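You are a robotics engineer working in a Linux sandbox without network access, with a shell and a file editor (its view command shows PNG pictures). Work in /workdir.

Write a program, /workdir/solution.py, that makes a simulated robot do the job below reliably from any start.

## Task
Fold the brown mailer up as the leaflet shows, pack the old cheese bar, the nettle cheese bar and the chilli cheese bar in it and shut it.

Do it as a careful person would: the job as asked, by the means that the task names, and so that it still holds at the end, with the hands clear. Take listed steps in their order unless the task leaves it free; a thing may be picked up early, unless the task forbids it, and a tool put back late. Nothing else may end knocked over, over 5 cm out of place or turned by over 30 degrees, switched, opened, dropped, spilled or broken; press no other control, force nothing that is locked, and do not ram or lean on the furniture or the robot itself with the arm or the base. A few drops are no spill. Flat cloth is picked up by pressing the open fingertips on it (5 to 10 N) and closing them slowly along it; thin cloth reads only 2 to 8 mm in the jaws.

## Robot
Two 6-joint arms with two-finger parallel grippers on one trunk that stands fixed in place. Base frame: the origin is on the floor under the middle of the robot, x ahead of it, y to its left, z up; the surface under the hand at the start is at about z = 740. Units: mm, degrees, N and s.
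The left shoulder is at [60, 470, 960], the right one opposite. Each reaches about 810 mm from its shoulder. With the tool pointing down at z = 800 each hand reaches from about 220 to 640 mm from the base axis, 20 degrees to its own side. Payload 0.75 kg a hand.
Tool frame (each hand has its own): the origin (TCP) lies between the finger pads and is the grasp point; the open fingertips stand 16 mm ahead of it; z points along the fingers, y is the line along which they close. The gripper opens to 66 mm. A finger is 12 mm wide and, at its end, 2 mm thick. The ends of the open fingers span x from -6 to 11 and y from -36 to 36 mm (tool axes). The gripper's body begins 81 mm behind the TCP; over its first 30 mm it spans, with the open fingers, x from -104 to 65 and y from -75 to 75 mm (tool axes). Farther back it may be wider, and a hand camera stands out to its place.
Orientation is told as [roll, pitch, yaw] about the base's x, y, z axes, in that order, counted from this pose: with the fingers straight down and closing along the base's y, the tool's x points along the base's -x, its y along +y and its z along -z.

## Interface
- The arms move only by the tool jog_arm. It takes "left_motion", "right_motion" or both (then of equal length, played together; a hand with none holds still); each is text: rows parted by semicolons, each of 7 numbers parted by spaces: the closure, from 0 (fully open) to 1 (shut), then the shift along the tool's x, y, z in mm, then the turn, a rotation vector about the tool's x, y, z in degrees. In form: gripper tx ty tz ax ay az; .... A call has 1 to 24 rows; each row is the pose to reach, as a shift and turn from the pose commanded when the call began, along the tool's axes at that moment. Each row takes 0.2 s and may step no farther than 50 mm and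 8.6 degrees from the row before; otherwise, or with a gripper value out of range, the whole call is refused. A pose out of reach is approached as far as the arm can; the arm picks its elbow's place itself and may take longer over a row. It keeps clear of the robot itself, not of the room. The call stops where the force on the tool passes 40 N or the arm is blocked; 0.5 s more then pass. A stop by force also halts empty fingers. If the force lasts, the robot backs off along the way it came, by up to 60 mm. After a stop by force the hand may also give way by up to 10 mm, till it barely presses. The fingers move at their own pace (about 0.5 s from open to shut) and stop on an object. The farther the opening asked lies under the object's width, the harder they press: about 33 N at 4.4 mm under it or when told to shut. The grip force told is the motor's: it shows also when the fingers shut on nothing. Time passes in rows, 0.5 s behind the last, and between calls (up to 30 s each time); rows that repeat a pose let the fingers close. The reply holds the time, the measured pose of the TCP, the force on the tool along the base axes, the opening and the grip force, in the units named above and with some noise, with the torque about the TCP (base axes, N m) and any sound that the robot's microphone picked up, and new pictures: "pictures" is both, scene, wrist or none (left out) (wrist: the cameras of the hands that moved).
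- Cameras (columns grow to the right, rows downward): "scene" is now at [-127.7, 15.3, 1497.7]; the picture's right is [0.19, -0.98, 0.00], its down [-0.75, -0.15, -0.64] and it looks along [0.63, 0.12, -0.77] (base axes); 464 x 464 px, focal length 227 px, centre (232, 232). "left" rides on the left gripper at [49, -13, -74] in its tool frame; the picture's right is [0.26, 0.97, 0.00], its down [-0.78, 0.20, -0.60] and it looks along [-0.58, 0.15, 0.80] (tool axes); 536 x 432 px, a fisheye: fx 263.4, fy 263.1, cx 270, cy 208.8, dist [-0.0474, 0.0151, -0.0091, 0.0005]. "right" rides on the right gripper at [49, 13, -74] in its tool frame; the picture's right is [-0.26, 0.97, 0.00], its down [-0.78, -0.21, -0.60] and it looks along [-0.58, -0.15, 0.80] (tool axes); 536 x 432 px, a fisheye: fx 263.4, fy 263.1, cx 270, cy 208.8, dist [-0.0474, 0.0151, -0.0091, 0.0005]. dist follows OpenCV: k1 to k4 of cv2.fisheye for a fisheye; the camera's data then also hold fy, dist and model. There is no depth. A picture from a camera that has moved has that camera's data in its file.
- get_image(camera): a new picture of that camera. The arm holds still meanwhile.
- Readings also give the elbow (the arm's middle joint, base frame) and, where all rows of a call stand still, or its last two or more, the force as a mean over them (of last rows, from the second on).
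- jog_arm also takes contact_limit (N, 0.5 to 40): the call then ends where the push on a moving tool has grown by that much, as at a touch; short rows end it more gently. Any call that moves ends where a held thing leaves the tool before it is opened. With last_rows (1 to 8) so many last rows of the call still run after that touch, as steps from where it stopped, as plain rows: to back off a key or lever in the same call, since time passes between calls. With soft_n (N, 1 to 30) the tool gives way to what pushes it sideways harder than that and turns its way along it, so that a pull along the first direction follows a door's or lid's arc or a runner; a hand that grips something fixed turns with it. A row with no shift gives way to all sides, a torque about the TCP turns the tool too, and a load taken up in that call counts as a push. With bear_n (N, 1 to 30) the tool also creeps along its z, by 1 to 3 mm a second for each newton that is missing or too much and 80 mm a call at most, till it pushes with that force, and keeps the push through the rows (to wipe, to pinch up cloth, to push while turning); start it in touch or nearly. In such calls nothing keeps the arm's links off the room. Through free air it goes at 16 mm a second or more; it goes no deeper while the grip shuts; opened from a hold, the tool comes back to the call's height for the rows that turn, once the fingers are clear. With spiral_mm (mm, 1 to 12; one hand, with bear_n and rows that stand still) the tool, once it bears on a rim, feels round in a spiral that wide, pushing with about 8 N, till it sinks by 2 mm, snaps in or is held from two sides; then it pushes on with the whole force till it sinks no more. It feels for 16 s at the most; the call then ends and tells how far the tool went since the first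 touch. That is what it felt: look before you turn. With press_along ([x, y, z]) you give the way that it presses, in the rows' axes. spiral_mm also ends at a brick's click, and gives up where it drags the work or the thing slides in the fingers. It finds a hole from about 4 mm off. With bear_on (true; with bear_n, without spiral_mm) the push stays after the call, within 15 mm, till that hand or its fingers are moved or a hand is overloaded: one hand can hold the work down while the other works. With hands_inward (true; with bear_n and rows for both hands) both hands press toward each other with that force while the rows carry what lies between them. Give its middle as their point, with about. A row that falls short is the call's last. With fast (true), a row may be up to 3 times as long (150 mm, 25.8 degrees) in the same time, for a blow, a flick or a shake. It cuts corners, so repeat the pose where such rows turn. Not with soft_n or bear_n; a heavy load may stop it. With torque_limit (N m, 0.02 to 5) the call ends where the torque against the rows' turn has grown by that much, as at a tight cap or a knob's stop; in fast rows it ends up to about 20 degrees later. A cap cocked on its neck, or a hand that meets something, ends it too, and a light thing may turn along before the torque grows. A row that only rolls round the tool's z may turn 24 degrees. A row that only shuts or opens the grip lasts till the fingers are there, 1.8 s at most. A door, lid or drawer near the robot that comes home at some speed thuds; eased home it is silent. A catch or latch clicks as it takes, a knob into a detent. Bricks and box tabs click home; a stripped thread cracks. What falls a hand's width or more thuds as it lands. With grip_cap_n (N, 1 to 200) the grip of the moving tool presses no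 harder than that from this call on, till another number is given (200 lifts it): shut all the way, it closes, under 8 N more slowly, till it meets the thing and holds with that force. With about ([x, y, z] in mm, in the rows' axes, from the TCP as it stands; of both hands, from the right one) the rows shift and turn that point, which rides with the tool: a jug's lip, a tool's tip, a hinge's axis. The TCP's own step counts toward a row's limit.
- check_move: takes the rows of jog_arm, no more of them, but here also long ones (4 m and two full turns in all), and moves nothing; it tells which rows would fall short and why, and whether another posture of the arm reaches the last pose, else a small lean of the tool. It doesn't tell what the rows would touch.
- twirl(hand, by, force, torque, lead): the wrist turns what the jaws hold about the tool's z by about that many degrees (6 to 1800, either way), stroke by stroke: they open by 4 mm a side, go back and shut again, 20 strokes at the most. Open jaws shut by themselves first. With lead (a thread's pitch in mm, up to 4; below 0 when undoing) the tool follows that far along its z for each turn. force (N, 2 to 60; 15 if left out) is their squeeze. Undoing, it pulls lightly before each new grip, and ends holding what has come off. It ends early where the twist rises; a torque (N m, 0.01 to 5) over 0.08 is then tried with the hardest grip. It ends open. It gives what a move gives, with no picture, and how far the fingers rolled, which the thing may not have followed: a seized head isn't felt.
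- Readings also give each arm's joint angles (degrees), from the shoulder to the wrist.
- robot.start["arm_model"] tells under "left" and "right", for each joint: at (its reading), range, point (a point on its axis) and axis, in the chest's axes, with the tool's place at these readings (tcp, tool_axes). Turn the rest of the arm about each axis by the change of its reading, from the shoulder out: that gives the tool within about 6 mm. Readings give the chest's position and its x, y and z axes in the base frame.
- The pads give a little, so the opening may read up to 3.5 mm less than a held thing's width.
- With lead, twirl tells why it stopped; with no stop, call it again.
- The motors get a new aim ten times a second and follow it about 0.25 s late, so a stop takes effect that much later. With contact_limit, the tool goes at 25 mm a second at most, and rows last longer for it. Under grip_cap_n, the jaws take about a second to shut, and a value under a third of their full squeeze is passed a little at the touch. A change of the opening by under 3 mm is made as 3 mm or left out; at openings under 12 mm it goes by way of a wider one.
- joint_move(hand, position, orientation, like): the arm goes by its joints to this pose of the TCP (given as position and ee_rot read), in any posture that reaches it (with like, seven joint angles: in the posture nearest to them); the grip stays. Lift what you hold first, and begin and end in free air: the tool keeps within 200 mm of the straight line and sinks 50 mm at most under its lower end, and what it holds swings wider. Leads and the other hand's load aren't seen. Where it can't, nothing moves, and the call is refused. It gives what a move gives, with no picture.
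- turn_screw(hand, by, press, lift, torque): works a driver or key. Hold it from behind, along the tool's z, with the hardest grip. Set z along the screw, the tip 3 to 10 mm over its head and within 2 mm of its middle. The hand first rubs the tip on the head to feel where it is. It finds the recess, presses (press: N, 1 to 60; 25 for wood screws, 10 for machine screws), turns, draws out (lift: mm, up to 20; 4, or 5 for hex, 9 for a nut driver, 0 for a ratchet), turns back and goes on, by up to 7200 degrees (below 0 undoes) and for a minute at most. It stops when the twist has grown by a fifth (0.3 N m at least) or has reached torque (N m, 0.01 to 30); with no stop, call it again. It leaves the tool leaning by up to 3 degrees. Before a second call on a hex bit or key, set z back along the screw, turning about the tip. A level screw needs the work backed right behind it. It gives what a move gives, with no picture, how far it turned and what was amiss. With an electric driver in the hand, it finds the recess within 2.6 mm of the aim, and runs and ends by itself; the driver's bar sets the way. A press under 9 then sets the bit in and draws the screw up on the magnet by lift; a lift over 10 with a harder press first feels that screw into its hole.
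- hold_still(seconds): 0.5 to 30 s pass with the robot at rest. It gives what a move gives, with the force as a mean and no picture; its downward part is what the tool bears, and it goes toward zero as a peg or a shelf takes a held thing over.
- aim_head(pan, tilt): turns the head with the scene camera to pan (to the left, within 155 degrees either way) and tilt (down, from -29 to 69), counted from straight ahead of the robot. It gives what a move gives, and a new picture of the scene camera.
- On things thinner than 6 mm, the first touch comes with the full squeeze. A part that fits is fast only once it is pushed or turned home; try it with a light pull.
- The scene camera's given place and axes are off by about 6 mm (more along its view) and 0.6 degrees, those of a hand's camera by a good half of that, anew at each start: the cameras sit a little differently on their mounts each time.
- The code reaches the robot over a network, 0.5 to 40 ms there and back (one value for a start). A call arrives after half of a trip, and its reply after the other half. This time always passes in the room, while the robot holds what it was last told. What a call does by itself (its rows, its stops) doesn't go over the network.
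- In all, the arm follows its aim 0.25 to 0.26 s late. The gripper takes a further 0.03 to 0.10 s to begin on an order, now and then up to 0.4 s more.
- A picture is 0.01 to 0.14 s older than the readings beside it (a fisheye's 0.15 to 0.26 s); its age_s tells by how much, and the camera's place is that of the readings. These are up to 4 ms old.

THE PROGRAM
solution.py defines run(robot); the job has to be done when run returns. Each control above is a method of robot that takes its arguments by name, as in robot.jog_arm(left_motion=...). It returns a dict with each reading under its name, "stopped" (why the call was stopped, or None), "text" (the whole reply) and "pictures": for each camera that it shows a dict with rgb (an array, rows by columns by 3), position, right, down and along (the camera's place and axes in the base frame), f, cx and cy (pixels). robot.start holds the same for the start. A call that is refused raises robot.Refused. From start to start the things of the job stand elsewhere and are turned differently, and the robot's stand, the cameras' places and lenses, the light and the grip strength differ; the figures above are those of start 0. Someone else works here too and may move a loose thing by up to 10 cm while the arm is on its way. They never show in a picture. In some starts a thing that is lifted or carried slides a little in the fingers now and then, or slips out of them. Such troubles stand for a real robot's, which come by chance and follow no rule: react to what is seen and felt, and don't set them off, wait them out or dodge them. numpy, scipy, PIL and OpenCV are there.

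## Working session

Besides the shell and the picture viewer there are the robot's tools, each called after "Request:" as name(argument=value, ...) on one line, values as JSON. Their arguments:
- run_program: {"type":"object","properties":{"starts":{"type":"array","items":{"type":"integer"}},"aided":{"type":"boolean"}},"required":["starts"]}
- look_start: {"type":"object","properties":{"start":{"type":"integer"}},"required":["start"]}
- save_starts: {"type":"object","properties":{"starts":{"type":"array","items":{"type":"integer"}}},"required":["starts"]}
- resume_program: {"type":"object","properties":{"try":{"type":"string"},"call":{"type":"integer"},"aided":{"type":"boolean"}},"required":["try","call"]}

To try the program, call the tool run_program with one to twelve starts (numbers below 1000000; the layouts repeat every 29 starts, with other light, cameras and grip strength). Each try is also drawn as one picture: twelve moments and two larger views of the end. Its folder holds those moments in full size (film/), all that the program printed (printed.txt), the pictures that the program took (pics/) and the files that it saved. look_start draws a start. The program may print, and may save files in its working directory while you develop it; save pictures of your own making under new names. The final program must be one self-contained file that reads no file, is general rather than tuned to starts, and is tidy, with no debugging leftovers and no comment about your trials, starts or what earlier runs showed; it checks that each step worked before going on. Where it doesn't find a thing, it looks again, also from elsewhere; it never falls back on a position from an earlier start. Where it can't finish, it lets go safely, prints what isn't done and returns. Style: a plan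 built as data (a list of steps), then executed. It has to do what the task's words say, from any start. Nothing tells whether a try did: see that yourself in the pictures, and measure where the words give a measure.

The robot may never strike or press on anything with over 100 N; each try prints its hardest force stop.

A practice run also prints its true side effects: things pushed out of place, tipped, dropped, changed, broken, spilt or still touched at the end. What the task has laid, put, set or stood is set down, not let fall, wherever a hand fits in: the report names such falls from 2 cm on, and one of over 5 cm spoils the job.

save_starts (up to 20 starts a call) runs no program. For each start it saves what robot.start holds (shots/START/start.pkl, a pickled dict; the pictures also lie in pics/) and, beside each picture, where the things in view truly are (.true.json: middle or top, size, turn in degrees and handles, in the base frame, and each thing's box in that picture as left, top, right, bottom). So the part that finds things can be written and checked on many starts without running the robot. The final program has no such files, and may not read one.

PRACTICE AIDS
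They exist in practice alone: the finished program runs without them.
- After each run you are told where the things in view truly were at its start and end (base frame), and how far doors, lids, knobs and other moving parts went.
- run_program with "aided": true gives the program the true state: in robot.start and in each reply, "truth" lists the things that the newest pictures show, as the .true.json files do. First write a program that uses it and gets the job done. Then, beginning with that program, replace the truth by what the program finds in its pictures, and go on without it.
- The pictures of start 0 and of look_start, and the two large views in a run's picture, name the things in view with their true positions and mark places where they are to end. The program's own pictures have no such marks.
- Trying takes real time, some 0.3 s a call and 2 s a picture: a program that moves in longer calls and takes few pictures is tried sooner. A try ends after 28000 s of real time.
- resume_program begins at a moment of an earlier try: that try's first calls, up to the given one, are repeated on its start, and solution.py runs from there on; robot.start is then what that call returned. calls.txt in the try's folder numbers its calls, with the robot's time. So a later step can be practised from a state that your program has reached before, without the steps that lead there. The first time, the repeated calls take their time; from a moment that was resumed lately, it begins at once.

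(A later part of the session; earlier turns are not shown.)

```bash
cd /workdir && cat src/e_fold.py
```

```text
# ---------------------------------------------------------------- folding

BENCH = vec(380, 10, 0)     # where the box is made up


def ready(rig, hand, turn, then=(), x=-30):
    """Turn a hand the way it is needed, out on its own side where there is room for that."""
    rig.jump(hand, Way(at=(x, 270 if hand is rig.near else -270, 120), turn=turn, finger=0), then)


def hold_floor(rig, near=(), x=-8, y=-42, turn=leaning(-110, 19, 180), gap=0, force=24):
    """Press the floor panel on the table with the far hand, while the near one goes through some way points."""
    spot = vec(x, y, CARD)
    ready(rig, rig.far, rot(0, 0, -25) @ turn)
    rig.move(near, [Way(at=spot + (-12, -30, 90), turn=turn, gap=gap, speed=150), Way(at=spot + (0, 0, 9), speed=120), Way(at=spot, speed=25)])
    rig.press(rig.far, force)
    say(rig, 'hold', rig.far)


def let_floor_go():
    return [Way(push=(0, 0, 0)), Way(by=(0, -4, 15)), Way(by=(-12, -26, 75), speed=150),
            Way(at=(-30, -270, 120), turn=leaning(-110, 16, 155), speed=150)]


def pinch_up(rig, flap, crease, toward, yaw, length, angle, grip=13, back=0):
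    """Bend a flat flap up a little: one finger presses by its crease, the other takes its edge along."""
    def edge_height():
        return on(flap, rig.angles, *vec(*crease) + length * vec(cos(toward), sin(toward)), 0)[2]

    if edge_height() > 10:
        return
    spot = vec(*crease, CARD) - 3.5 * vec(cos(toward), sin(toward), 0)
    finger = -1 if cos(yaw + 90 - toward) > 0 else 1
    level, tipped = (leaning(toward, lean) @ DOWN @ leaning(180, back, yaw) for lean in (2, -angle))
    ready(rig, rig.near, level, [Way(at=spot, turn=tipped, finger=finger)])
    rig.move([Way(at=spot + (0, 0, 75), finger=finger, gap=OPEN, speed=150)])
    for _ in range(3):
        rig.move([Way(at=spot + (0, 0, 25), turn=level, speed=120), Way(at=spot + (0, 0, 6)), Way(at=spot, speed=20)])
        rig.press(rig.near, 11 + grip)
        rig.move([Way(gap=length + 1, grip=length - 9), Way()], grip_cap_n=grip)
        say(rig, 'pinch')
        rig.move([Way(turn=tipped, time=angle / 9)])
        held = rig.opening(rig.near) > length - 7
        if held:
            rig.wait(4)
        say(rig, 'lifted')
        rig.move([Way(), Way(push=(0, 0, -6), time=0.4)], grip_cap_n=2)
        rig.move([Way(gap=OPEN, time=0.4), Way(push=(0, 0, 0), time=0.4), Way(by=(0, 0, 25))], grip_cap_n=200)
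        if held:
            break
    rig.expect({flap: angle / 2})
    rig.move([Way(by=(0, 40, 70), speed=150)])
    look(rig)
    if edge_height() < 5:
        raise Trouble('a flap would not come up')


def ear_grip(wall, ear, slant):
    """Tool axes with the pads flat on the left back ear and the fingers slanting toward its lower edge."""
    turn = folded({'back': wall, ('back ear', 1): ear})['back ear', 1][0]
    return turn @ aimed(vec(-sin(slant), -cos(slant), 0), vec(-cos(slant), sin(slant), 0))


def on_ear(wall, ear, z=CARD / 2):
    return on(('back ear', 1), {'back': wall, ('back ear', 1): ear}, 87, 126, z)


def slide_route(start, goal):
    """The places that the blank passes through; it is drawn away from the leaflet before it is turned."""
    corner = vec(min(start[0], goal[0]), *start[1:])
    steps = 2 + int(abs(goal[2] - start[2]) / 12)
    return [start] + [corner] * bool(start[0] - corner[0] > 15) + list(np.linspace(corner, goal, steps)[1:])


def slide(rig, goal):
    """Drag the flat blank over the table with a fingertip on each back ear."""
    route, ways = slide_route(rig.scene.place, goal), {}
    rig.use((0, 0, 0), 1)
    for side, hand in rig.hands.items():
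        spots = [placed(vec(85, side * 120, CARD), place) - rig.origin for place in route]
        ways[side] = [Way(at=spots[0] + (0, 0, 8), gap=0, time=0.8), Way(at=spots[0], time=0.4), Way(push=(0, 0, -13), time=0.4)]
        for here, there, shift in zip(route, route[1:], np.diff(spots, axis=0)):
            ways[side] += [Way(push=8 * shift / max(np.linalg.norm(shift), 10) + (0, 0, -13), time=0.4),
                           Way(by=shift, speed=500, time=0.6 + np.abs((there - here) * (1, 1, 2)).max() / 40)]
        ways[side] += [Way(time=0.4), Way(push=(0, 0, 0), time=0.6), Way(by=(0, side * 30, 70), gap=OPEN, time=0.6)]
        rig.jump(hand, Way(at=spots[0] + (0, side * 20, 70), turn=leaning(side * 115, 25, side * 30), finger=0), ways[side])
    rig.move(ways[1], ways[-1])
    rig.scene.place = goal
    say(rig, 'slid')


def raise_back(rig):
    """Grip the back ear and swing the back wall up with it; once the lid is off the table, move the blank farther out."""
    def roll(wall, ear, press, **more):
        return Way(at=on_ear(wall, ear), turn=ear_grip(wall, ear, slant), finger=0, push=(0, 0, -press), **more)

    slant, goal, holding = 40, BENCH * (1, rig.side, 1), leaning(-90, 30, 90)
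    clamp = [Way(gap=CARD, grip=0, time=1.2), Way()]
    over = [roll(100, -5, 0), roll(120, -7, 2), roll(135, -13, 5), roll(149, -22, 10)]
    if rig.angles['back'] < 25:
        pinch_up(rig, ('back ear', 1), (87, EAR_Y), 90, 0, 55, 34, grip=8)
        up = [roll(25, 36, 0), roll(50, 12, 2), roll(72, -12, 3), roll(76, -5, 2)]
        grip = [Way(at=(96, 168, 12)), Way(at=(96, 162, 3), speed=40), Way(at=(94, 114, 3), speed=50),
                Way(at=on_ear(0, 48, -0.5), turn=ear_grip(0, 48, slant))]
        start = Way(at=(96, 175, 60), turn=ear_grip(0, 40, 0), finger=1)
    else:
        up = [roll(76, -5, 2)]
        grip = [Way(gap=46, time=0.6), Way(), roll(rig.angles['back'], rig.angles['back ear', 1], 0)]
        start = Way(at=grip[-1].at - 60 * grip[-1].turn[:, 2], turn=grip[-1].turn, finger=0)
    rig.jump(rig.near, start, grip + up + [roll(149, -22, 0, place=goal)])
    hold_floor(rig, grip[:2], -20, 0, holding, 36, 18)
    rig.expect({'back': 84, ('back ear', 1): 5})
    rig.move(grip[2:] + clamp)
    say(rig, 'clamped')
    if not 0.5 < rig.opening(rig.near) < 8:
        raise Trouble('the fingers missed the ear')
    rig.move(up)
    say(rig, 'up')
    shift = rig.axes.T @ vec(*goal[:2] - rig.origin[:2], 0)
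    rig.move([Way(time=0.6), roll(76, -5, 2, place=goal, time=2.4), Way(time=0.6)],
             [Way(push=9 * shift / max(np.linalg.norm(shift), 15) + (0, 0, -11), time=0.6),
              Way(at=(-20, 0, CARD), turn=holding, place=goal, time=2.4), Way(push=(0, 0, -10), time=0.6)])
    rig.scene.place = goal
    rig.use(goal, rig.side)
    say(rig, 'moved')
    rig.move(far=let_floor_go())
    rig.move(over)
    rig.wait(9)
    say(rig, 'dwell')
    rig.move([roll(130, -10, 0), roll(110, 0, 0), roll(93, 5, 0)])
    rig.move([Way(gap=30, time=1.0), Way(by=-60 * ear_grip(90, 0, slant)[:, 2]), Way(by=(0, 40, 50))])
    say(rig, 'off')


def raise_front(rig):
    """Hook a finger under the front wall and sweep it up, well past upright since it springs back."""
    def hook(wall, force=0, off=0):
        turn = rot(-min(25, wall / 3), 0, 0) @ leaning(180, 12, 87)
        edge = on('front', {'front': wall}, -119, 35, -off) + np.interp(wall, (45, 74), (16, 11)) * turn[:, 2]
        face = on('front', {'front': wall}, -WALL_X - 49, 35, -off)
        return Way(at=edge if wall < 75 else face, turn=turn, finger=1, gap=np.interp(wall, (75, 120), (OPEN, 45)),
                   push=force * vec(sin(wall), 0, cos(wall)) + (np.interp(wall, (12, 20, 45, 70), (0, 5, 5, 0)), 0, 0), speed=40)

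    pinch_up(rig, 'front', (-WALL_X, 35), 180, 90, 60, 27)
    angle = rig.angles['front']
    start = hook(angle)
    under = start.at if angle > 25 else vec(start.at[0], 35, 1)
    sweep = [hook(wall, wall / 24) for wall in (20, 30, 45, 60, 74, 90, 105, 120, 135, 146) if wall > angle + 3]
    rig.jump(rig.near, Way(at=under + (-12, 0, 55), turn=start.turn, finger=1), sweep)
    hold_floor(rig, [Way(at=under + (-12, 0, 25)), Way(at=under + (-9, 0, 0), speed=40)], 28, -36, leaning(-149, 22, 180))
    rig.expect({'front': 85, ('front ear', 1): -11, ('front ear', -1): -11})
    rig.move([Way(at=under, speed=25)] + sweep)
    say(rig, 'over')
    rig.wait(9)
    rig.move([hook(wall, (wall - 85) / 12) for wall in (130, 115, 100, 85)] + [hook(85, 0, 10)])
    rig.move([Way(by=(-10, 20, 60)), Way(by=(0, 120, 30), speed=150)], let_floor_go())
    say(rig, 'off')


EAR_POKES = {'back': ((98, 114), (48, 51), (91, 120), (26, 26), (43, 43)),
             'front': ((86, 70), (33, 31), (76, 76), (28, 28), (39, 39))}


def fold_ear(rig, wall, over):
    """Push an ear round with the shut fingers."""
    def poke(angle, force=0):
        toward, lean, yaw, out, along = (np.interp(angle, (30, 150), pair) for pair in EAR_POKES[wall])
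        angles = {**rig.angles, ear: angle}
        spot = on(ear, angles, (WALL_X + out) * (1 if wall == 'back' else -1), EAR_Y + along, -3)
        return Way(at=spot, turn=leaning(toward, lean, yaw), finger=0, gap=0, speed=60, push=force * folded(angles)[ear][0][:, 2])

    ear = wall + ' ear', 1
    start = poke(min(rig.angles[ear], 70) - 24)
    sweep = [poke(angle, angle / 70) for angle in np.linspace(0, over, 9) if angle > min(rig.angles[ear], 70) - 10]
    ready(rig, rig.near, start.turn, sweep, x=start.at[0])
    rig.expect({ear: 86})
    rig.move([Way(at=start.at + (0, 40, 30), gap=0, speed=150), start] + sweep)
    say(rig, 'over')
    rig.wait(8)
    rig.move([poke(angle) for angle in (130, 110, 90, 72)] + [Way(by=(0, 80, 75), speed=120)])
    say(rig, 'off')


def fold_ears(rig):
    """Fold the near ears in; the flank of the holding finger keeps the front wall from tipping inward."""
    hold_floor(rig, x=-26)
    for wall, over in (('back', 146), ('front', 142)):
        if rig.angles[wall + ' ear', 1] < 72:
            fold_ear(rig, wall, over)
    rig.move(far=let_floor_go())


def stand_walls(rig):
    """Push the front and back walls upright from outside, since folding the ears leaves them leaning."""
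    front = [Way(at=(-92, 135, 75), finger=0, gap=0, speed=150), Way(at=(-92, 78, 47), speed=120), Way(at=(-70, 78, 47), speed=50),
             Way(time=0.6), Way(at=(-82, 78, 47), speed=20), Way(at=(-90, 140, 85), speed=150)]
    back = [Way(at=(-20, 190, 100), speed=150), Way(at=(115, 170, 90), turn=leaning(85, 50, 90), speed=150),
            Way(at=(115, 114, 80), speed=120), Way(at=(57, 114, 84), speed=50), Way(time=0.6), Way(at=(85, 114, 82), speed=25),
            Way(at=(85, 190, 110), speed=150)]
    ready(rig, rig.near, leaning(85, 46, 90), front + back)
    hold_floor(rig)
    rig.expect({'front': 85, 'back': 85})
    rig.move(front)
    say(rig, 'front')
    rig.move(back)
    say(rig, 'back')
    rig.move(far=let_floor_go())


def side_angles(outer, top, inner):
    return {('outer', 1): outer, ('top', 1): top, ('inner', 1): inner}


def roll_side(rig):
    """Stand a side's outer wall up, and roll its inner wall over the ears and down."""
    x = -25

    def hook(angles, lean, yaw, overlap, force, gap=0):
        slope = max(sum(angles), 100 - lean)
        edge = on(('inner', 1), side_angles(*angles), np.interp(yaw, (0, 90), (x, -12)), 227.6, 0)
        return Way(at=edge - overlap * vec(0, cos(slope), sin(slope)) + (2 + yaw / 30) * vec(0, cos(lean), -sin(lean)),
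                   turn=leaning(90, lean, yaw), finger=-1, gap=gap, push=(0, -force, 0), speed=50)

    def straddle(lean, y, z, press, clear=-0.5):
        skew, back = np.interp(lean, (0, 12, 22, 32, 50), (0, 15, 24, 24, 6)), np.interp(lean, (0, 12, 22, 32), (17, 21, 16, 0))
        turn = leaning(90, lean) @ rot(0, 0, -skew) @ rot(0, -back, 0)
        gap = (OUTER_Y + CARD / 2 + clear + 5 * abs(turn[1, 0]) - y) / turn[1, 1]
        return Way(at=(x, y, z), turn=turn, finger=-1, gap=gap, push=(0, -1.5, -press), speed=40, time=0.6)

    pinch_up(rig, ('inner', 1), (-8, INNER_Y), 90, 180, 58.5, 30, back=5)
    start = hook((0, 0, 13), 40, 90, 5, 0)
    curl = [hook((5, 3, 20), 40, 90, 16, 3), hook((12, 11, 30), 40, 90, 19, 3), hook((28, 10, 27), 42, 90, 22, 2),
            hook((48, 9, 26), 46, 60, 26, 2), hook((68, 8, 24), 50, 20, 36, 2), hook((84, 7, 24), 52, 0, 48, 2, 30)]
    bend = [straddle(52, 96, 73, 2, 4), straddle(52, 90, 69, 6), straddle(52, 86, 61, 8), straddle(52, 85, 53, 8)]
    down = [straddle(40, 78, 42, 4), straddle(25, 74, 30, 3), straddle(10, 72, 20, 2), straddle(-3, 73, 19, 1)]
    rig.jump(rig.near, Way(at=start.at + (0, 40, 70), turn=start.turn, finger=0), curl + bend + down)
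    hold_floor(rig, [Way(at=start.at + (0, 14, 20), gap=0), Way(at=(*start.at[:2] + (0, 10), 2), speed=40)])
    rig.expect(side_angles(90, 88, 92))
    rig.sounds.clear()
    rig.move([Way(at=(*start.at[:2] - (0, 2), 2), speed=25)])
    rig.move(curl + bend)
    say(rig, 'bent', keep=True)
    rig.wait(3)
    rig.move(far=let_floor_go())
    rig.move(down)
    seat_tabs(rig)


def seat_tabs(rig):
    """With the fingers astride a rolled wall: squeeze its tabs over their slots, let them in and press them home."""
    astride, ridge = leaning(90, -3) @ rot(0, -17, 0), vec(-24, 97, 63)
    for _ in range(3):
        rig.move([Way(at=(-25, 100.3, 21), turn=astride, finger=0, gap=9, grip=0, push=(0, 0, 0), time=1.4), Way()], grip_cap_n=200)
        foot(rig, 'shut')
        if not 5 < rig.opening(rig.near) < 14:
            raise Trouble('the fingers do not hold a rolled wall')
        rig.move([Way(time=0.6), Way(at=(-23, 100.3, 12), push=(0, 0, -3), time=1.2), Way(time=0.6)], grip_cap_n=3)
        foot(rig, 'light')
        rig.move([Way(gap=30, push=(0, 0, 0), time=0.6), Way(time=0.4), Way(by=(-17, 0, 75))], grip_cap_n=200)
        foot(rig, 'open')
        rig.jump(rig.near, Way(at=ridge + (0, 10, 30), turn=leaning(90, 4, 90)))
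        rig.move([Way(at=ridge + (0, 0, 12), gap=0, time=0.8), Way(at=ridge, speed=25)])
        rig.press(rig.near, 25)
        say(rig, 'ridge', keep=True)
        rig.move([Way(time=0.4), Way(push=(0, 0, 0), time=0.5), Way(by=(0, 0, 25))])
        foot(rig, 'pressed')
        if any('click' in sound for sound in rig.sounds):
            rig.fix({('top', 1): 87, ('inner', 1): 92, ('front ear', 1): 90, ('back ear', 1): 90})
            return rig.move([Way(by=(0, 120, 40), speed=150)])
        rig.jump(rig.near, Way(at=(-42, 100, 90), turn=astride))
        rig.move([Way(gap=30, time=0.6), Way(at=(-25, 100.3, 21))])
    raise Trouble('the tabs did not click into their slots')


def side_holds(rig):
    """Whether the tabs have clicked and the side wall stands by itself."""
    look(rig)
    holds = rig.flap(('inner', 1)) in rig.scene.fixed and abs(rig.angles['outer', 1] - 90) < 9
    if holds:
        rig.fix({('outer', 1): 89.5, 'front': 89, 'back': 89.5})
    return holds
```

```bash
cd /workdir && cat src/f_pack.py src/g_close.py src/dev.py
```

```text
# ---------------------------------------------------------------- the bars

BAR_GRIP = 5        # N; soft food keeps a dent from about 7 N on
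GRIP_HEIGHT = 6     # of the fingertips over what the bar lies on
HOVER = 75
PACKING_TURNS = ((180, 16), (180, 22), (180, 28), (0, 28))      # yaws and leans of the hand that keep it off the open lid
ANY_TURNS = tuple(itertools.product((0, 180), (4, 16, 28, 34, 40, 46)))


@dataclass
class Grasp:
    name: str
    hand: Hand
    place: np.ndarray       # the frame of the bar, with the wrist leaning toward its -x
    yaw: float
    lean: float

    def way(self, x=0, y=0, z=0, **more):
        """The way point at which the bar is held at a point of the frame in use."""
        at = vec(x + 7 * np.tan(np.radians(self.lean)), y, z + GRIP_HEIGHT)
        return Way(at=at, turn=leaning(180, self.lean, self.yaw), finger=0, **more)

    def hover(self, **more):
        """The way point from which the hand's camera sees the whole bar."""
        return self.way(-1.2 * self.lean * (self.yaw == 0), 0, HOVER, **more)


def rate_grasp(rig, grasp, points):
    """How well a grasp suits the arm and keeps clear of the points; 0 if it cannot be made."""
    hand = grasp.hand
    rig.use(grasp.place, hand.side)
    aims = [rig.target(hand.aim, way) for way in [grasp.hover(gap=OPEN)] + [grasp.way(z=z, gap=OPEN) for z in (50, 25, 0)]]
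    stretch = max(rig.stretch(hand, aim) for aim in aims)
    q = rig.posture(hand, aims) if stretch < 594 else None
    if q is None or abs(q[5]) < 14:
        return 0
    free = min(clearance(aim.tcp, aim.tool, OPEN, points) for aim in aims)
    return (free > 1) * (200 + 2 * min(free, 15) - 0.3 * grasp.lean - 0.3 * max(stretch - 540, 0) + min(room(q), 15) - 10 * (q[5] < 0))


def plan_grasp(rig, name, turns):
    """The best way to take a bar, or None."""
    best, points = (0, None), rig.scene.points(but=name)
    for hand, end, skew, turn in itertools.product(rig.hands.values(), (0, 180), (0, -10, 10, -20, 20), turns):
        grasp = Grasp(name, hand, rig.scene.bars[name] + (0, 0, end + skew), *turn)
        best = max(best, (rate_grasp(rig, grasp, points) - 1.5 * abs(skew), grasp), key=lambda rated: rated[0])
    return best[1]


def approach(rig, name, turns):
    """Hover over a bar and look at it, till it is seen to lie where the hand is about to take it."""
    for _ in range(4):
        grasp = plan_grasp(rig, name, turns)
        if grasp is None:
            raise Trouble(f'there is no way to take the {name} bar')
        hand, expected = grasp.hand, rig.scene.bars[name]
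        park(rig, -hand.side)
        rig.use(grasp.place, hand.side)
        rig.jump(hand, grasp.hover(), [grasp.way(z=28), grasp.way()])
        open_hands(rig)
        picture, = snapshots(rig, hand)
        keep('bar', rig, picture, name, hand.name)
        match, place = find_bar(hand_view(hand, picture), name, expected, 240)
        print('   ', name, hand.name, grasp.yaw, grasp.lean, '%.2f' % match, place, bar_error(rig, name, place))
        if match < 0.5:
            raise Trouble(f'the {name} bar is not where it was')
        change = vec(*(place - expected)[:2], wrap(place[2] - expected[2], 180))
        rig.scene.bars[name], grasp.place = place, grasp.place + change
        if np.abs(change).max() < 20 and rate_grasp(rig, grasp, rig.scene.points(but=name)):
            return grasp
    raise Trouble(f'the {name} bar does not stay in place')


def holds_bar(rig, hand):
    return abs(rig.opening(hand) - BAR[1]) < 5


def take(rig, name, turns):
    """Grip a bar across its width and lift it."""
    grasp = approach(rig, name, turns)
    rig.use(grasp.place, grasp.hand.side)
    rig.move([grasp.way(z=28), grasp.way(speed=40)])
    rig.move([Way(gap=BAR[1], grip=0, time=0.6), Way(time=1.4)], grip_cap_n=BAR_GRIP)
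    say(rig, 'grip')
    if not holds_bar(rig, grasp.hand):
        raise Trouble(f'the fingers missed the {name} bar')
    grasp.hand.load = grasp
    del rig.scene.bars[name]
    rig.move([Way(by=(0, 0, 15), speed=40), Way(by=(0, 0, 35))], carrying=True)
    return grasp


def set_down(rig, grasp, x, y, z, gap):
    rig.move([grasp.way(x, y, z + 12), grasp.way(x, y, z - 1, speed=20), Way(time=0.4)], carrying=True)
    say(rig, 'down')
    if not holds_bar(rig, grasp.hand):
        raise Trouble(f'the {grasp.name} bar has slipped from the fingers')
    grasp.hand.load = None
    rig.move([Way(gap=gap, time=0.6), Way(time=0.4), Way(by=(0, 0, 24), speed=50)], grip_cap_n=200)


def lay_down(rig, grasp, place):
    """Lay the held bar on the table."""
    rig.use(place, grasp.hand.side)
    rig.jump(grasp.hand, grasp.way(z=50), [grasp.way()])
    set_down(rig, grasp, 0, 0, 0, OPEN)
    rig.scene.bars[grasp.name] = place
    rig.move([Way(by=(0, 0, 45))])


def free_spot(rig, grasp, busy):
    """A place on the bare table for the held bar, away from the busy points and from other things."""
    side, things, best = grasp.hand.side, rig.scene.points(), (0, None)
    taken, table = cKDTree(np.concatenate([things, busy])[:, :2]), cKDTree(rig.scene.table[:, :2])
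    for x, y, skew in itertools.product(range(280, 600, 20), range(200, 540, 20), (0, -30, 30)):
        place = vec(x, side * y, side * np.degrees(np.arctan2(y - SHOULDER[1][1], x)) + skew)
        points = placed(BAR_POINTS, place)[:, :2]
        if taken.query(points)[0].min() > 25 and table.query(points)[0].max() < 8:
            rating = min(rate_grasp(rig, way, things) for way in (replace(grasp, place=place), replace(grasp, place=place, yaw=180, lean=22)))
            best = max(best, (rating - 0.1 * np.linalg.norm(place[:2] - grasp.place[:2]) - 0.1 * abs(x - 440), place), key=lambda rated: rated[0])
    return best[1]


def move_bar(rig, name, busy=np.zeros((0, 3))):
    """Lay a bar where it is out of the way and easy to take."""
    grasp = take(rig, name, ANY_TURNS)
    spot = free_spot(rig, grasp, busy)
    lay_down(rig, grasp, grasp.place if spot is None else spot)
    print('   moved', name, spot)


def overhang(rig, grasp, x, y, z):
    """How far the bar that is held at this point lies ahead of the middle of the fingers."""
    picture, = snapshots(rig, grasp.hand)
    keep('bar', rig, picture, grasp.name, grasp.hand.name)
    if not holds_bar(rig, grasp.hand):
        raise Trouble(f'the {grasp.name} bar has slipped from the fingers')
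    miss = rig.tip(grasp.hand) - grasp.way(x, y, z).at
    middle = rig.origin + rig.axes @ (vec(x, y, z) + miss)
    match, place = find_bar(hand_view(grasp.hand, picture), grasp.name, middle, 50, z + miss[2])
    shift = rig.axes[:2, 0] @ (place - middle)[:2] if match > 0.45 else 0
    print('   in hand %.2f' % match, rig.axes[:2, :2].T @ (place - middle)[:2], '%.0f' % wrap(place[2] - rig.scene.place[2], 180), bar_error(rig, grasp.name, place))
    if abs(shift) > 10:
        raise Trouble(f'the {grasp.name} bar has slid in the fingers')
    return shift


def spot_in_box(rig, name):
    """Where the last look has shown a bar in the box, or None."""
    match, place = max((find_bar(view, name, rig.origin, 150, CARD) for view in rig.views), key=lambda rated: rated[0])
    print('   in box', name, '%.2f' % match, place, bar_error(rig, name, place))
    spot = rig.axes[:2, :2].T @ (place - rig.origin)[:2] if match > 0.54 else None
    return spot if spot is not None and (np.abs(spot) < (35, 85)).all() else None


def set_in(rig, name, end):
    """Set a bar down on the floor of the box, as near to its left or right end as the fingers allow."""
    survey(rig)
    if name not in rig.scene.bars:
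        raise Trouble(f'the {name} bar is not in sight')
    if plan_grasp(rig, name, PACKING_TURNS) is None:
        move_bar(rig, name)
    grasp = take(rig, name, PACKING_TURNS)
    rig.use(rig.scene.place, grasp.hand.side)
    y = 34 * end * rig.side
    rig.jump(grasp.hand, grasp.way(-6, 190, 80), [grasp.way(4, y, 80), grasp.way(4, y, CARD)])
    x = 5 - overhang(rig, grasp, -6, 190, 80)
    rig.move([grasp.way(x, y, 80, speed=120)], carrying=True)
    set_down(rig, grasp, x, y, CARD, BAR[1] + 8)
    return grasp.way(5, y, CARD).at[:2]


def pack(rig, name):
    """Put a bar in the box unless it has slipped in.  The first two are pushed on toward its ends, the last one lies between them."""
    free = [end for end in (-1, 1) if end not in rig.scene.packed.values()] + [0]
    spot, reach = spot_in_box(rig, name), 40
    if spot is None:
        end = free[0]
        spot = set_in(rig, name, end)
    else:
        end, reach = int(np.sign(spot[1])) * rig.side, 48
        end = end if end in free else 0
        rig.jump(rig.near, Way(at=(0, 190, 100), turn=leaning(180, 16, 180), finger=0), [Way(at=(0, -48, 10))])
        rig.move([Way(at=(0, 0, 100), gap=0, speed=150)])
    way, x = end * rig.side, np.clip(spot[0], -10, 10)
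    if way:
        rig.move([Way(at=(x, way * min(way * spot[1] - reach, 15), 33), gap=0, time=0.8), Way(by=(0, 0, -22)),
                  Way(at=(x, way * 28, 11), speed=30), Way(time=0.4), Way(by=(0, -way * 6, 20))])
    rig.scene.packed[name] = end
    rig.move([Way(by=(-15, 0, 68)), Way(at=(x - 25, 200, 120), speed=150)])
    say(rig, 'off')


def is_packed(rig, name):
    look(rig)
    if spot_in_box(rig, name) is None:
        rig.scene.packed.pop(name, None)
    return name in rig.scene.packed


# ---------------------------------------------------------------- the lid

LID_TOP = 62.2      # over the table, when it is shut


def hold_side(rig):
    """Grip the far side wall with the far hand."""
    turn = leaning(180, 15, 180)
    spot = vec(-37, -100, 42)
    ways = [Way(at=spot + (-8, 0, 30), gap=34, time=0.6), Way(at=spot), Way(gap=9, grip=0, time=1.0), Way(push=(0, 0, -8))]
    rig.jump(rig.far, Way(at=spot + (-20, -20, 50), turn=turn, finger=0), ways)
    rig.move(far=ways)


def let_side_go(rig):
    rig.move(far=[Way(gap=34, push=(0, 0, 0), time=0.6), Way(time=0.4), Way(by=(-12, 0, 40)), Way(by=(-5, -150, 40), speed=150)])


def crease(rig, flap, spot, axes, angle, dwell):
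    """Grip a flap of the lid by its faces and roll it round its crease, which leaves the lid upright."""
    def roll(bend, out=0):
        angles = {**rig.angles, flap: bend}
        angles['lid'] = angles.get('lid', 0) + bend / 30
        turn = folded(angles)[flap][0] @ axes
        return Way(at=on(flap, angles, *spot) - out * turn[:, 2], turn=turn, finger=0)

    start, rest = rig.angles.get(flap, 0), 0.58 * angle - 4
    bend = [roll(step) for step in np.linspace(start, angle, 6)]
    rig.jump(rig.near, roll(start, 60), bend)
    rig.expect({flap: rest})
    rig.move([Way(gap=46, time=0.6), bend[0], Way(gap=CARD, grip=0, time=1.0), Way()])
    say(rig, 'clamp')
    rig.move(bend[1:] + [Way(time=dwell)])
    say(rig, 'bent')
    rig.move([roll((angle + rest) / 2), roll(rest), Way(gap=36, time=0.6), roll(rest, 55)])
    say(rig, 'off')


def bend_flaps(rig):
    """Bend the near wing in, and the tuck too if it is still straight, while the far hand holds the box."""
    hold_side(rig)
    if rig.angles['tuck'] < 45:
        crease(rig, 'tuck', (TUCK_X + 20, 66), aimed(vec(-cos(65), -sin(65), 0), vec(sin(65), -cos(65), 0)), 112, 3)
    if rig.angles['wing', 1] < 30:
        crease(rig, ('wing', 1), (175, WING_Y + 22), aimed(vec(-cos(64), -sin(64), 0), vec(-1, 0, 0)), 82, 0.4)
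    if rig.angles['wing', 1] < 79:
        squeeze_wing(rig, 152)
    let_side_go(rig)


def squeeze_wing(rig, over):
    """Take the wing on round its crease with the front finger, the other one backing the lid."""
    turn = leaning(90, 62, -90)

    def poke(wing, force=0):
        angles = {**rig.angles, ('wing', 1): wing}
        at = on(('wing', 1), angles, 172, WING_Y + 36, -1)
        axes, shift = folded(angles)['lid']
        gap = min((at - shift) @ axes[:, 2] + np.interp(wing, (90, 120), (14, 0)), OPEN) if wing > 60 else 50
        return Way(at=at + (np.interp(wing, (50, 80, 110), (0, -5, 0)), 0, 0), turn=turn, finger=-1, gap=gap, push=(0, -force, 0), speed=50)

    start = poke(rig.angles['wing', 1] - 12)
    ways = [poke(wing, np.interp(wing, (50, 90, 150), (0, 3, 2))) for wing in np.linspace(55, over, 6)]
    rig.jump(rig.near, Way(at=start.at + (0, 50, 15), turn=turn, finger=-1), ways)
    rig.expect({('wing', 1): 92})
    rig.move([Way(gap=50, time=0.6), start] + ways)
    say(rig, 'over')
    rig.wait(8)
    rig.move([poke(wing) for wing in (130, 110, 90, 75)] + [Way(by=(0, 70, 30))])
    say(rig, 'off')


def over_lid(tilt):
    return rot(0, tilt, 0) @ leaning(90, 25, 90)


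def wedge(rig, lid, tuck, reach, force, slack=0):
    """The way point with the front fingertip on the tuck and the other one behind the lid."""
    angles = {**rig.angles, 'lid': lid, 'tuck': tuck}
    turn = over_lid(-lid / 3)
    front = on('tuck', angles, TUCK_X + reach, 20, -0.5)
    axes, shift = folded(angles)['lid']
    gap = (front - shift) @ axes[:, 2] / (turn[:, 1] @ axes[:, 2]) + slack
    return Way(at=front, turn=turn, finger=1, gap=min(gap, OPEN), push=(0, 0, -force), speed=35)


def enter_wedge(rig, ways, then):
    """Come down astride the crease between the lid and the tuck."""
    rig.jump(rig.far, Way(at=(0, -250, 145), finger=0))
    rig.jump(rig.near, Way(at=ways[0].at + (0, 20, 40), turn=ways[0].turn, finger=1), ways + then)
    rig.move([Way(gap=ways[0].gap, time=0.6)] + ways)
    say(rig, 'in')
    if np.linalg.norm(rig.miss(rig.near)) > 14:
        raise Trouble('the fingers have caught on the lid')


def squeeze_tuck(rig):
    """Bend the tuck on till it stays square to the lid."""
    lid = rig.angles['lid']
    over = [wedge(rig, lid, 122, 36, 4, 6), wedge(rig, lid, 135, 36, 4), wedge(rig, lid, 152, 36, 4)]
    rig.expect({'tuck': 90, 'lid': lid})
    enter_wedge(rig, [wedge(rig, lid + 2, 65, 36, 0, 28), wedge(rig, lid + 1, 90, 36, 2, 28), wedge(rig, lid, 110, 36, 4, 22)], over)
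    rig.move(over)
    say(rig, 'over')
    rig.wait(8)
    rig.move([wedge(rig, lid, 125, 36, 0, 14), wedge(rig, lid, 100, 36, 0, 28), Way(by=(0, 10, 45)), Way(by=(0, 120, 0), speed=150)])
    say(rig, 'off')


def tuck_in(rig):
    """Take the lid down with the back finger while the front one steers the tuck into the box."""
    def rock(z, tilt, gap, force):
        return Way(at=(-10, 20, z), turn=over_lid(tilt), finger=-1, gap=gap, push=(0, 0, -force), time=1.0)

    rig.use(rig.scene.place, -1 if rig.scene.place[2] > 0 else 1)       # the other hand's wrist would run out of turn
    start = np.clip(rig.angles['lid'], 0, 58)
    carry = [wedge(rig, lid, 116, 29, 2.5) for lid in (start, 20, 40, 55, 65, 73) if lid >= start]
    down = [rock(76, -9, 50, 3), rock(69, 1, 64, 5), rock(LID_TOP, 7, OPEN, 9)]       # the front finger stays above the wall
    rig.expect({'lid': 90, 'tuck': 90})
    enter_wedge(rig, [wedge(rig, start, 88, 29, 0, 28), wedge(rig, start, 112, 29, 2, 18)], carry + down)
    rig.move(carry)
    say(rig, 'carried')
    rig.move(down)
    rig.wait(10)
    say(rig, 'pressed')
    rig.move([Way(push=(0, 0, 0), time=0.6), Way(by=(0, 0, 25), speed=25), Way(by=(0, 150, 60), speed=150)])
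    say(rig, 'off')


def press_lid(rig):
    """Press the lid home with the shut fingers."""
    spot = vec(-24, 10, LID_TOP)
    above = spot + (0, 0, 18 + 85 * cos(min(rig.angles['lid'], 90)) / sin(rig.angles['lid']))
    rig.jump(rig.near, Way(at=above + (0, 20, 20), turn=leaning(90, 15, 90), finger=0), [Way(at=spot)])
    rig.expect({'lid': 90, 'tuck': 90})
    rig.move([Way(at=above, gap=0, time=0.8), Way(at=spot, push=(0, 0, -5), speed=20)])
    rig.move([Way(push=(0, 0, -16), time=0.6)])
    rig.wait(15)
    say(rig, 'pressed')
    rig.move([Way(push=(0, 0, 0), time=0.6), Way(by=(0, 0, 25), speed=25), Way(by=(0, 150, 60), speed=150)])
    say(rig, 'off')


# ---- development aids
import pickle, sys
np.set_printoptions(precision=1, suppress=True, linewidth=200)
TN={'front wall':'front','back wall':'back','lid':'lid','tuck':'tuck','tuck flap':'tuck','lid tuck':'tuck'}
for _s,_n in ((1,'left'),(-1,'right')):
    for _a,_b in (('front ear','front ear'),('back ear','back ear'),('lid wing','wing'),('outer wall','outer'),('wall top','top'),('inner wall','inner')): TN[_n+' '+_a]=(_b,_s)
def things(r):
    t=r.get('truth',[]); return t.get('things',[]) if isinstance(t,dict) else t
def short(k): return k[0] if isinstance(k,str) else 'LR'[k[1]<0]+''.join(w[0] for w in k[0].split())
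def truth_state(r):
    place=None; ang={}
    for t in things(r):
        if t['name']=='brown mailer': place=(t['centre'][0],t['centre'][1],t['yaw']+90,t['centre'][2],t['tilt'])
        elif 'now' in t: ang[TN.get(t['name'][13:],t['name'])]=t['now']
    return place,ang
def truth(r):
    p,a=truth_state(r)
    return ('M%d,%d y%d z%d t%d '%p if p else '')+' '.join(sorted('%s=%.0f'%(short(k),v) for k,v in a.items() if abs(v)>1.5))
SEEN={}
def say(rig,tag,hand=None,keep=False):
    hand=hand or rig.near; want=rig.axes.T@(hand.aim.tip-rig.origin); I=lambda v:','.join('%.0f'%x for x in v)
    p,a=truth_state(rig.reply); new=[]
    if p and np.abs(vec(*p)-SEEN.get('M',0)).max()>1.4: SEEN['M']=vec(*p); new.append('M%d,%d y%d z%d t%d'%p)
    for k,v in a.items():
        if abs(v-SEEN.get(k,0))>1.4: SEEN[k]=v; new.append('%s=%.0f'%(short(k),v))
    print('%.0f'%rig.reply['time_s'],tag,I(want),'e'+I(rig.tip(hand)-want),'F'+I(rig.axes.T@rig.reply[hand.name+'_wrist_force']),'op%.0f'%rig.opening(hand),*sorted(new),*rig.sounds); keep or rig.sounds.clear()
def onwall(rig):
    p,a=truth_state(rig.reply)
    if not p: return
    A=side_angles(*[a.get((k,rig.side),0) for k in ('outer','top','inner')]); R,t=folded(A)['inner',1]; q=R.T@(rig.tip(rig.near)-t)
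    print('      (%.0f,%.0f,%.0f) L%.0f off%.0f'%(*A.values(),q[1]-INNER_Y,q[2]))
def load_cal(rig,start):
    for h in rig.hands.values():
        h.errors=np.array(CAL[start][h.name][:17]); h.settle(rig.reply)
def resync(rig,up=0):
    for h in rig.hands.values():
        rig.jump(h,Way(by=(0,0,up)))
CAL={0: {'left': [4.4, 2.643, 2.583, -0.138, 0.531, 0.221, -0.452, -0.331, 0.334, 1.763, 0.679, -0.225, -0.948, 0.254, 0.249, 0.119, 0.012, -0.875, 0.319, 6.774, -0.062, -0.026, -0.319], 'right': [-0.889, 0.668, 3.574, -0.301, 0.269, 0.252, 0.514, 0.008, 0.061, -1.721, -1.622, 1.266, -0.775, 0.254, -0.487, 0.071, 0.003, 3.469, 2.195, -1.043, 0.025, -0.082, 0.269]}, 19: {'left': [-1.367, -0.338, 2.196, -0.058, 0.414, 0.055, -0.112, 0.173, -0.43, 0.436, -0.444, 5.434, -0.72, 0.261, -0.512, 0.133, 0.18, 0.148, -1.1, -1.126, 0.008, 0.157, -0.114], 'right': [8.313, -1.715, 2.891, -0.13, 1.053, -0.004, -0.009, -0.804, -0.114, 0.097, 2.141, -0.525, -0.991, 0.021, 0.122, -0.025, -0.344, -1.521, 2.411, -4.498, -0.034, -0.108, 0.086]}}
for _s in CAL.values():
    for _v in _s.values(): _v[2]-=3
np.set_printoptions(suppress=True)
def begin(robot,start,side=1,place=None,angles=None):
    rig=Rig(robot,Scene()); load_cal(rig,start)
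    if place is None:
        place=truth_state(robot.start)[0][:3]
    rig.use(place,side); rig.scene.place=vec(*place); rig.scene.angles=dict(angles or {})
    if robot.start.get('fake'): FAKE.place=place; FAKE.angles=angles or {}
    return rig
def locate(rig,side,place,**ang):
    if rig.robot.start.get('fake'): FAKE.place=place; FAKE.angles.update(ang); a=FAKE.angles
    else: p,a=truth_state(rig.reply); place=p[:3] if p else place; a={**ang,**a}
    rig.use(place,side); rig.scene.place=vec(*place); rig.scene.angles.update(a); return a

def foot(rig,tag=''):
    p,a=truth_state(rig.reply)
    if not p: return
    v=[a.get((k,rig.side),0) for k in ('outer','top','inner')]; q=on(('inner',1),side_angles(*v),0,229)
    print('  ',tag,'(%.1f,%.1f,%.1f) foot %.1f,%.1f op%.1f ff%.0f'%(*v,q[1],q[2],rig.opening(rig.near),rig.reply[rig.near.name+'_finger_force']),'F',np.round(rig.reply[rig.near.name+'_wrist_force']))

KEPT=[]
def keep(tag,rig,*data):
    if rig.robot.start.get('fake'): return
    sc=rig.scene; r=dict(truth=list(MERGED.values()),time_s=rig.reply['time_s']) if tag in('look','bar') else rig.reply; MERGED.clear()
    KEPT.append(dict(tag=tag,data=data,truth=things(r),place=sc.place,angles=dict(sc.angles),before=dict(sc.before),packed=list(sc.packed),leaflet=sc.leaflet,bars=dict(sc.bars),time=r['time_s'],head=rig.head,
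        cal={h.name:(h.errors,h.mount) for h in rig.hands.values()})); rig.last_truth=r
    pickle.dump(KEPT[-1],open('keep%02d_%s.pkl'%(len(KEPT),tag),'wb'))
OVERRIDE=False
def compare(rig,fit):
    p,a=truth_state(getattr(rig,'last_truth',{})); A=fit.angles; d=''
    if p:
        off=SEEN.setdefault('off',fit.place-p[:3]); d=' d%.1f,%.1f,%.1f'%tuple(fit.place-p[:3]-off)
    print('%.0f LOOK %.0f,%.0f,%.0f%s m%.2f/%d'%(rig.reply['time_s'],*fit.place,d,fit.match,fit.seen),' '.join('%s=%.0f'%(short(k),A[k])+('(%.0f)'%a[k] if k in a and abs(A[k]-a[k])>2.5 else '' if k in a else '?') for k in A if k in rig.scene.before or k in a and abs(A[k]-a[k])>3.5))
    if p and OVERRIDE:
        if np.abs(fit.place-p[:3]-off).max()>4: fit.values[:3]=p[:3]+off; print('   OVERRIDE place')
        for k,v in a.items():
            if k in A and abs(A[k]-v)>6: fit.values[3+NAMES.index(k)]=v
        for k in rig.scene.before:
            if k not in a and abs(A[k]-rig.scene.angles[k])>12: fit.values[3+NAMES.index(k)]=rig.scene.angles[k]
        fit.match=1; fit.seen=999
    return fit
def bar_error(rig,name,place):
    for t in things(getattr(rig,'last_truth',{})):
        if t['name']==name+' cheese bar' and place is not None: return vec(*place[:2]-t['centre'][:2]-SEEN.get('off',np.zeros(3))[:2],wrap(place[2]-t['yaw'],180))
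def mark(rig,step):
    print('== %.0f'%rig.reply['time_s'],step.name,'lead',rig.lead)
    if rig.robot.start.get('fake'): return
    SEEN['n']=SEEN.get('n',0)+1
    pickle.dump(dict(step=step.name,time=rig.reply['time_s'],scene=vars(rig.scene),head=rig.head,lead=rig.lead,off=SEEN.get('off'),hands={s:(h.errors,h.mount,h.q,h.command,h.slack,vars(h.aim)) for s,h in rig.hands.items()}),open('state%02d.pkl'%SEEN['n'],'wb'))
import builtins
def print(*a,**k):
    if globals().get('DRY') or not globals().get('LOGGING',True): return builtins.print(*a,**k)
    with open('log.txt','a') as f: builtins.print(*a,file=f)
    t=' '.join(map(str,a))
    if t.startswith(('done','not done')): builtins.print(t[:150])
MERGED={}
def seen(r):
    MERGED.update({t['name']:t for t in things(r)}); return r
```

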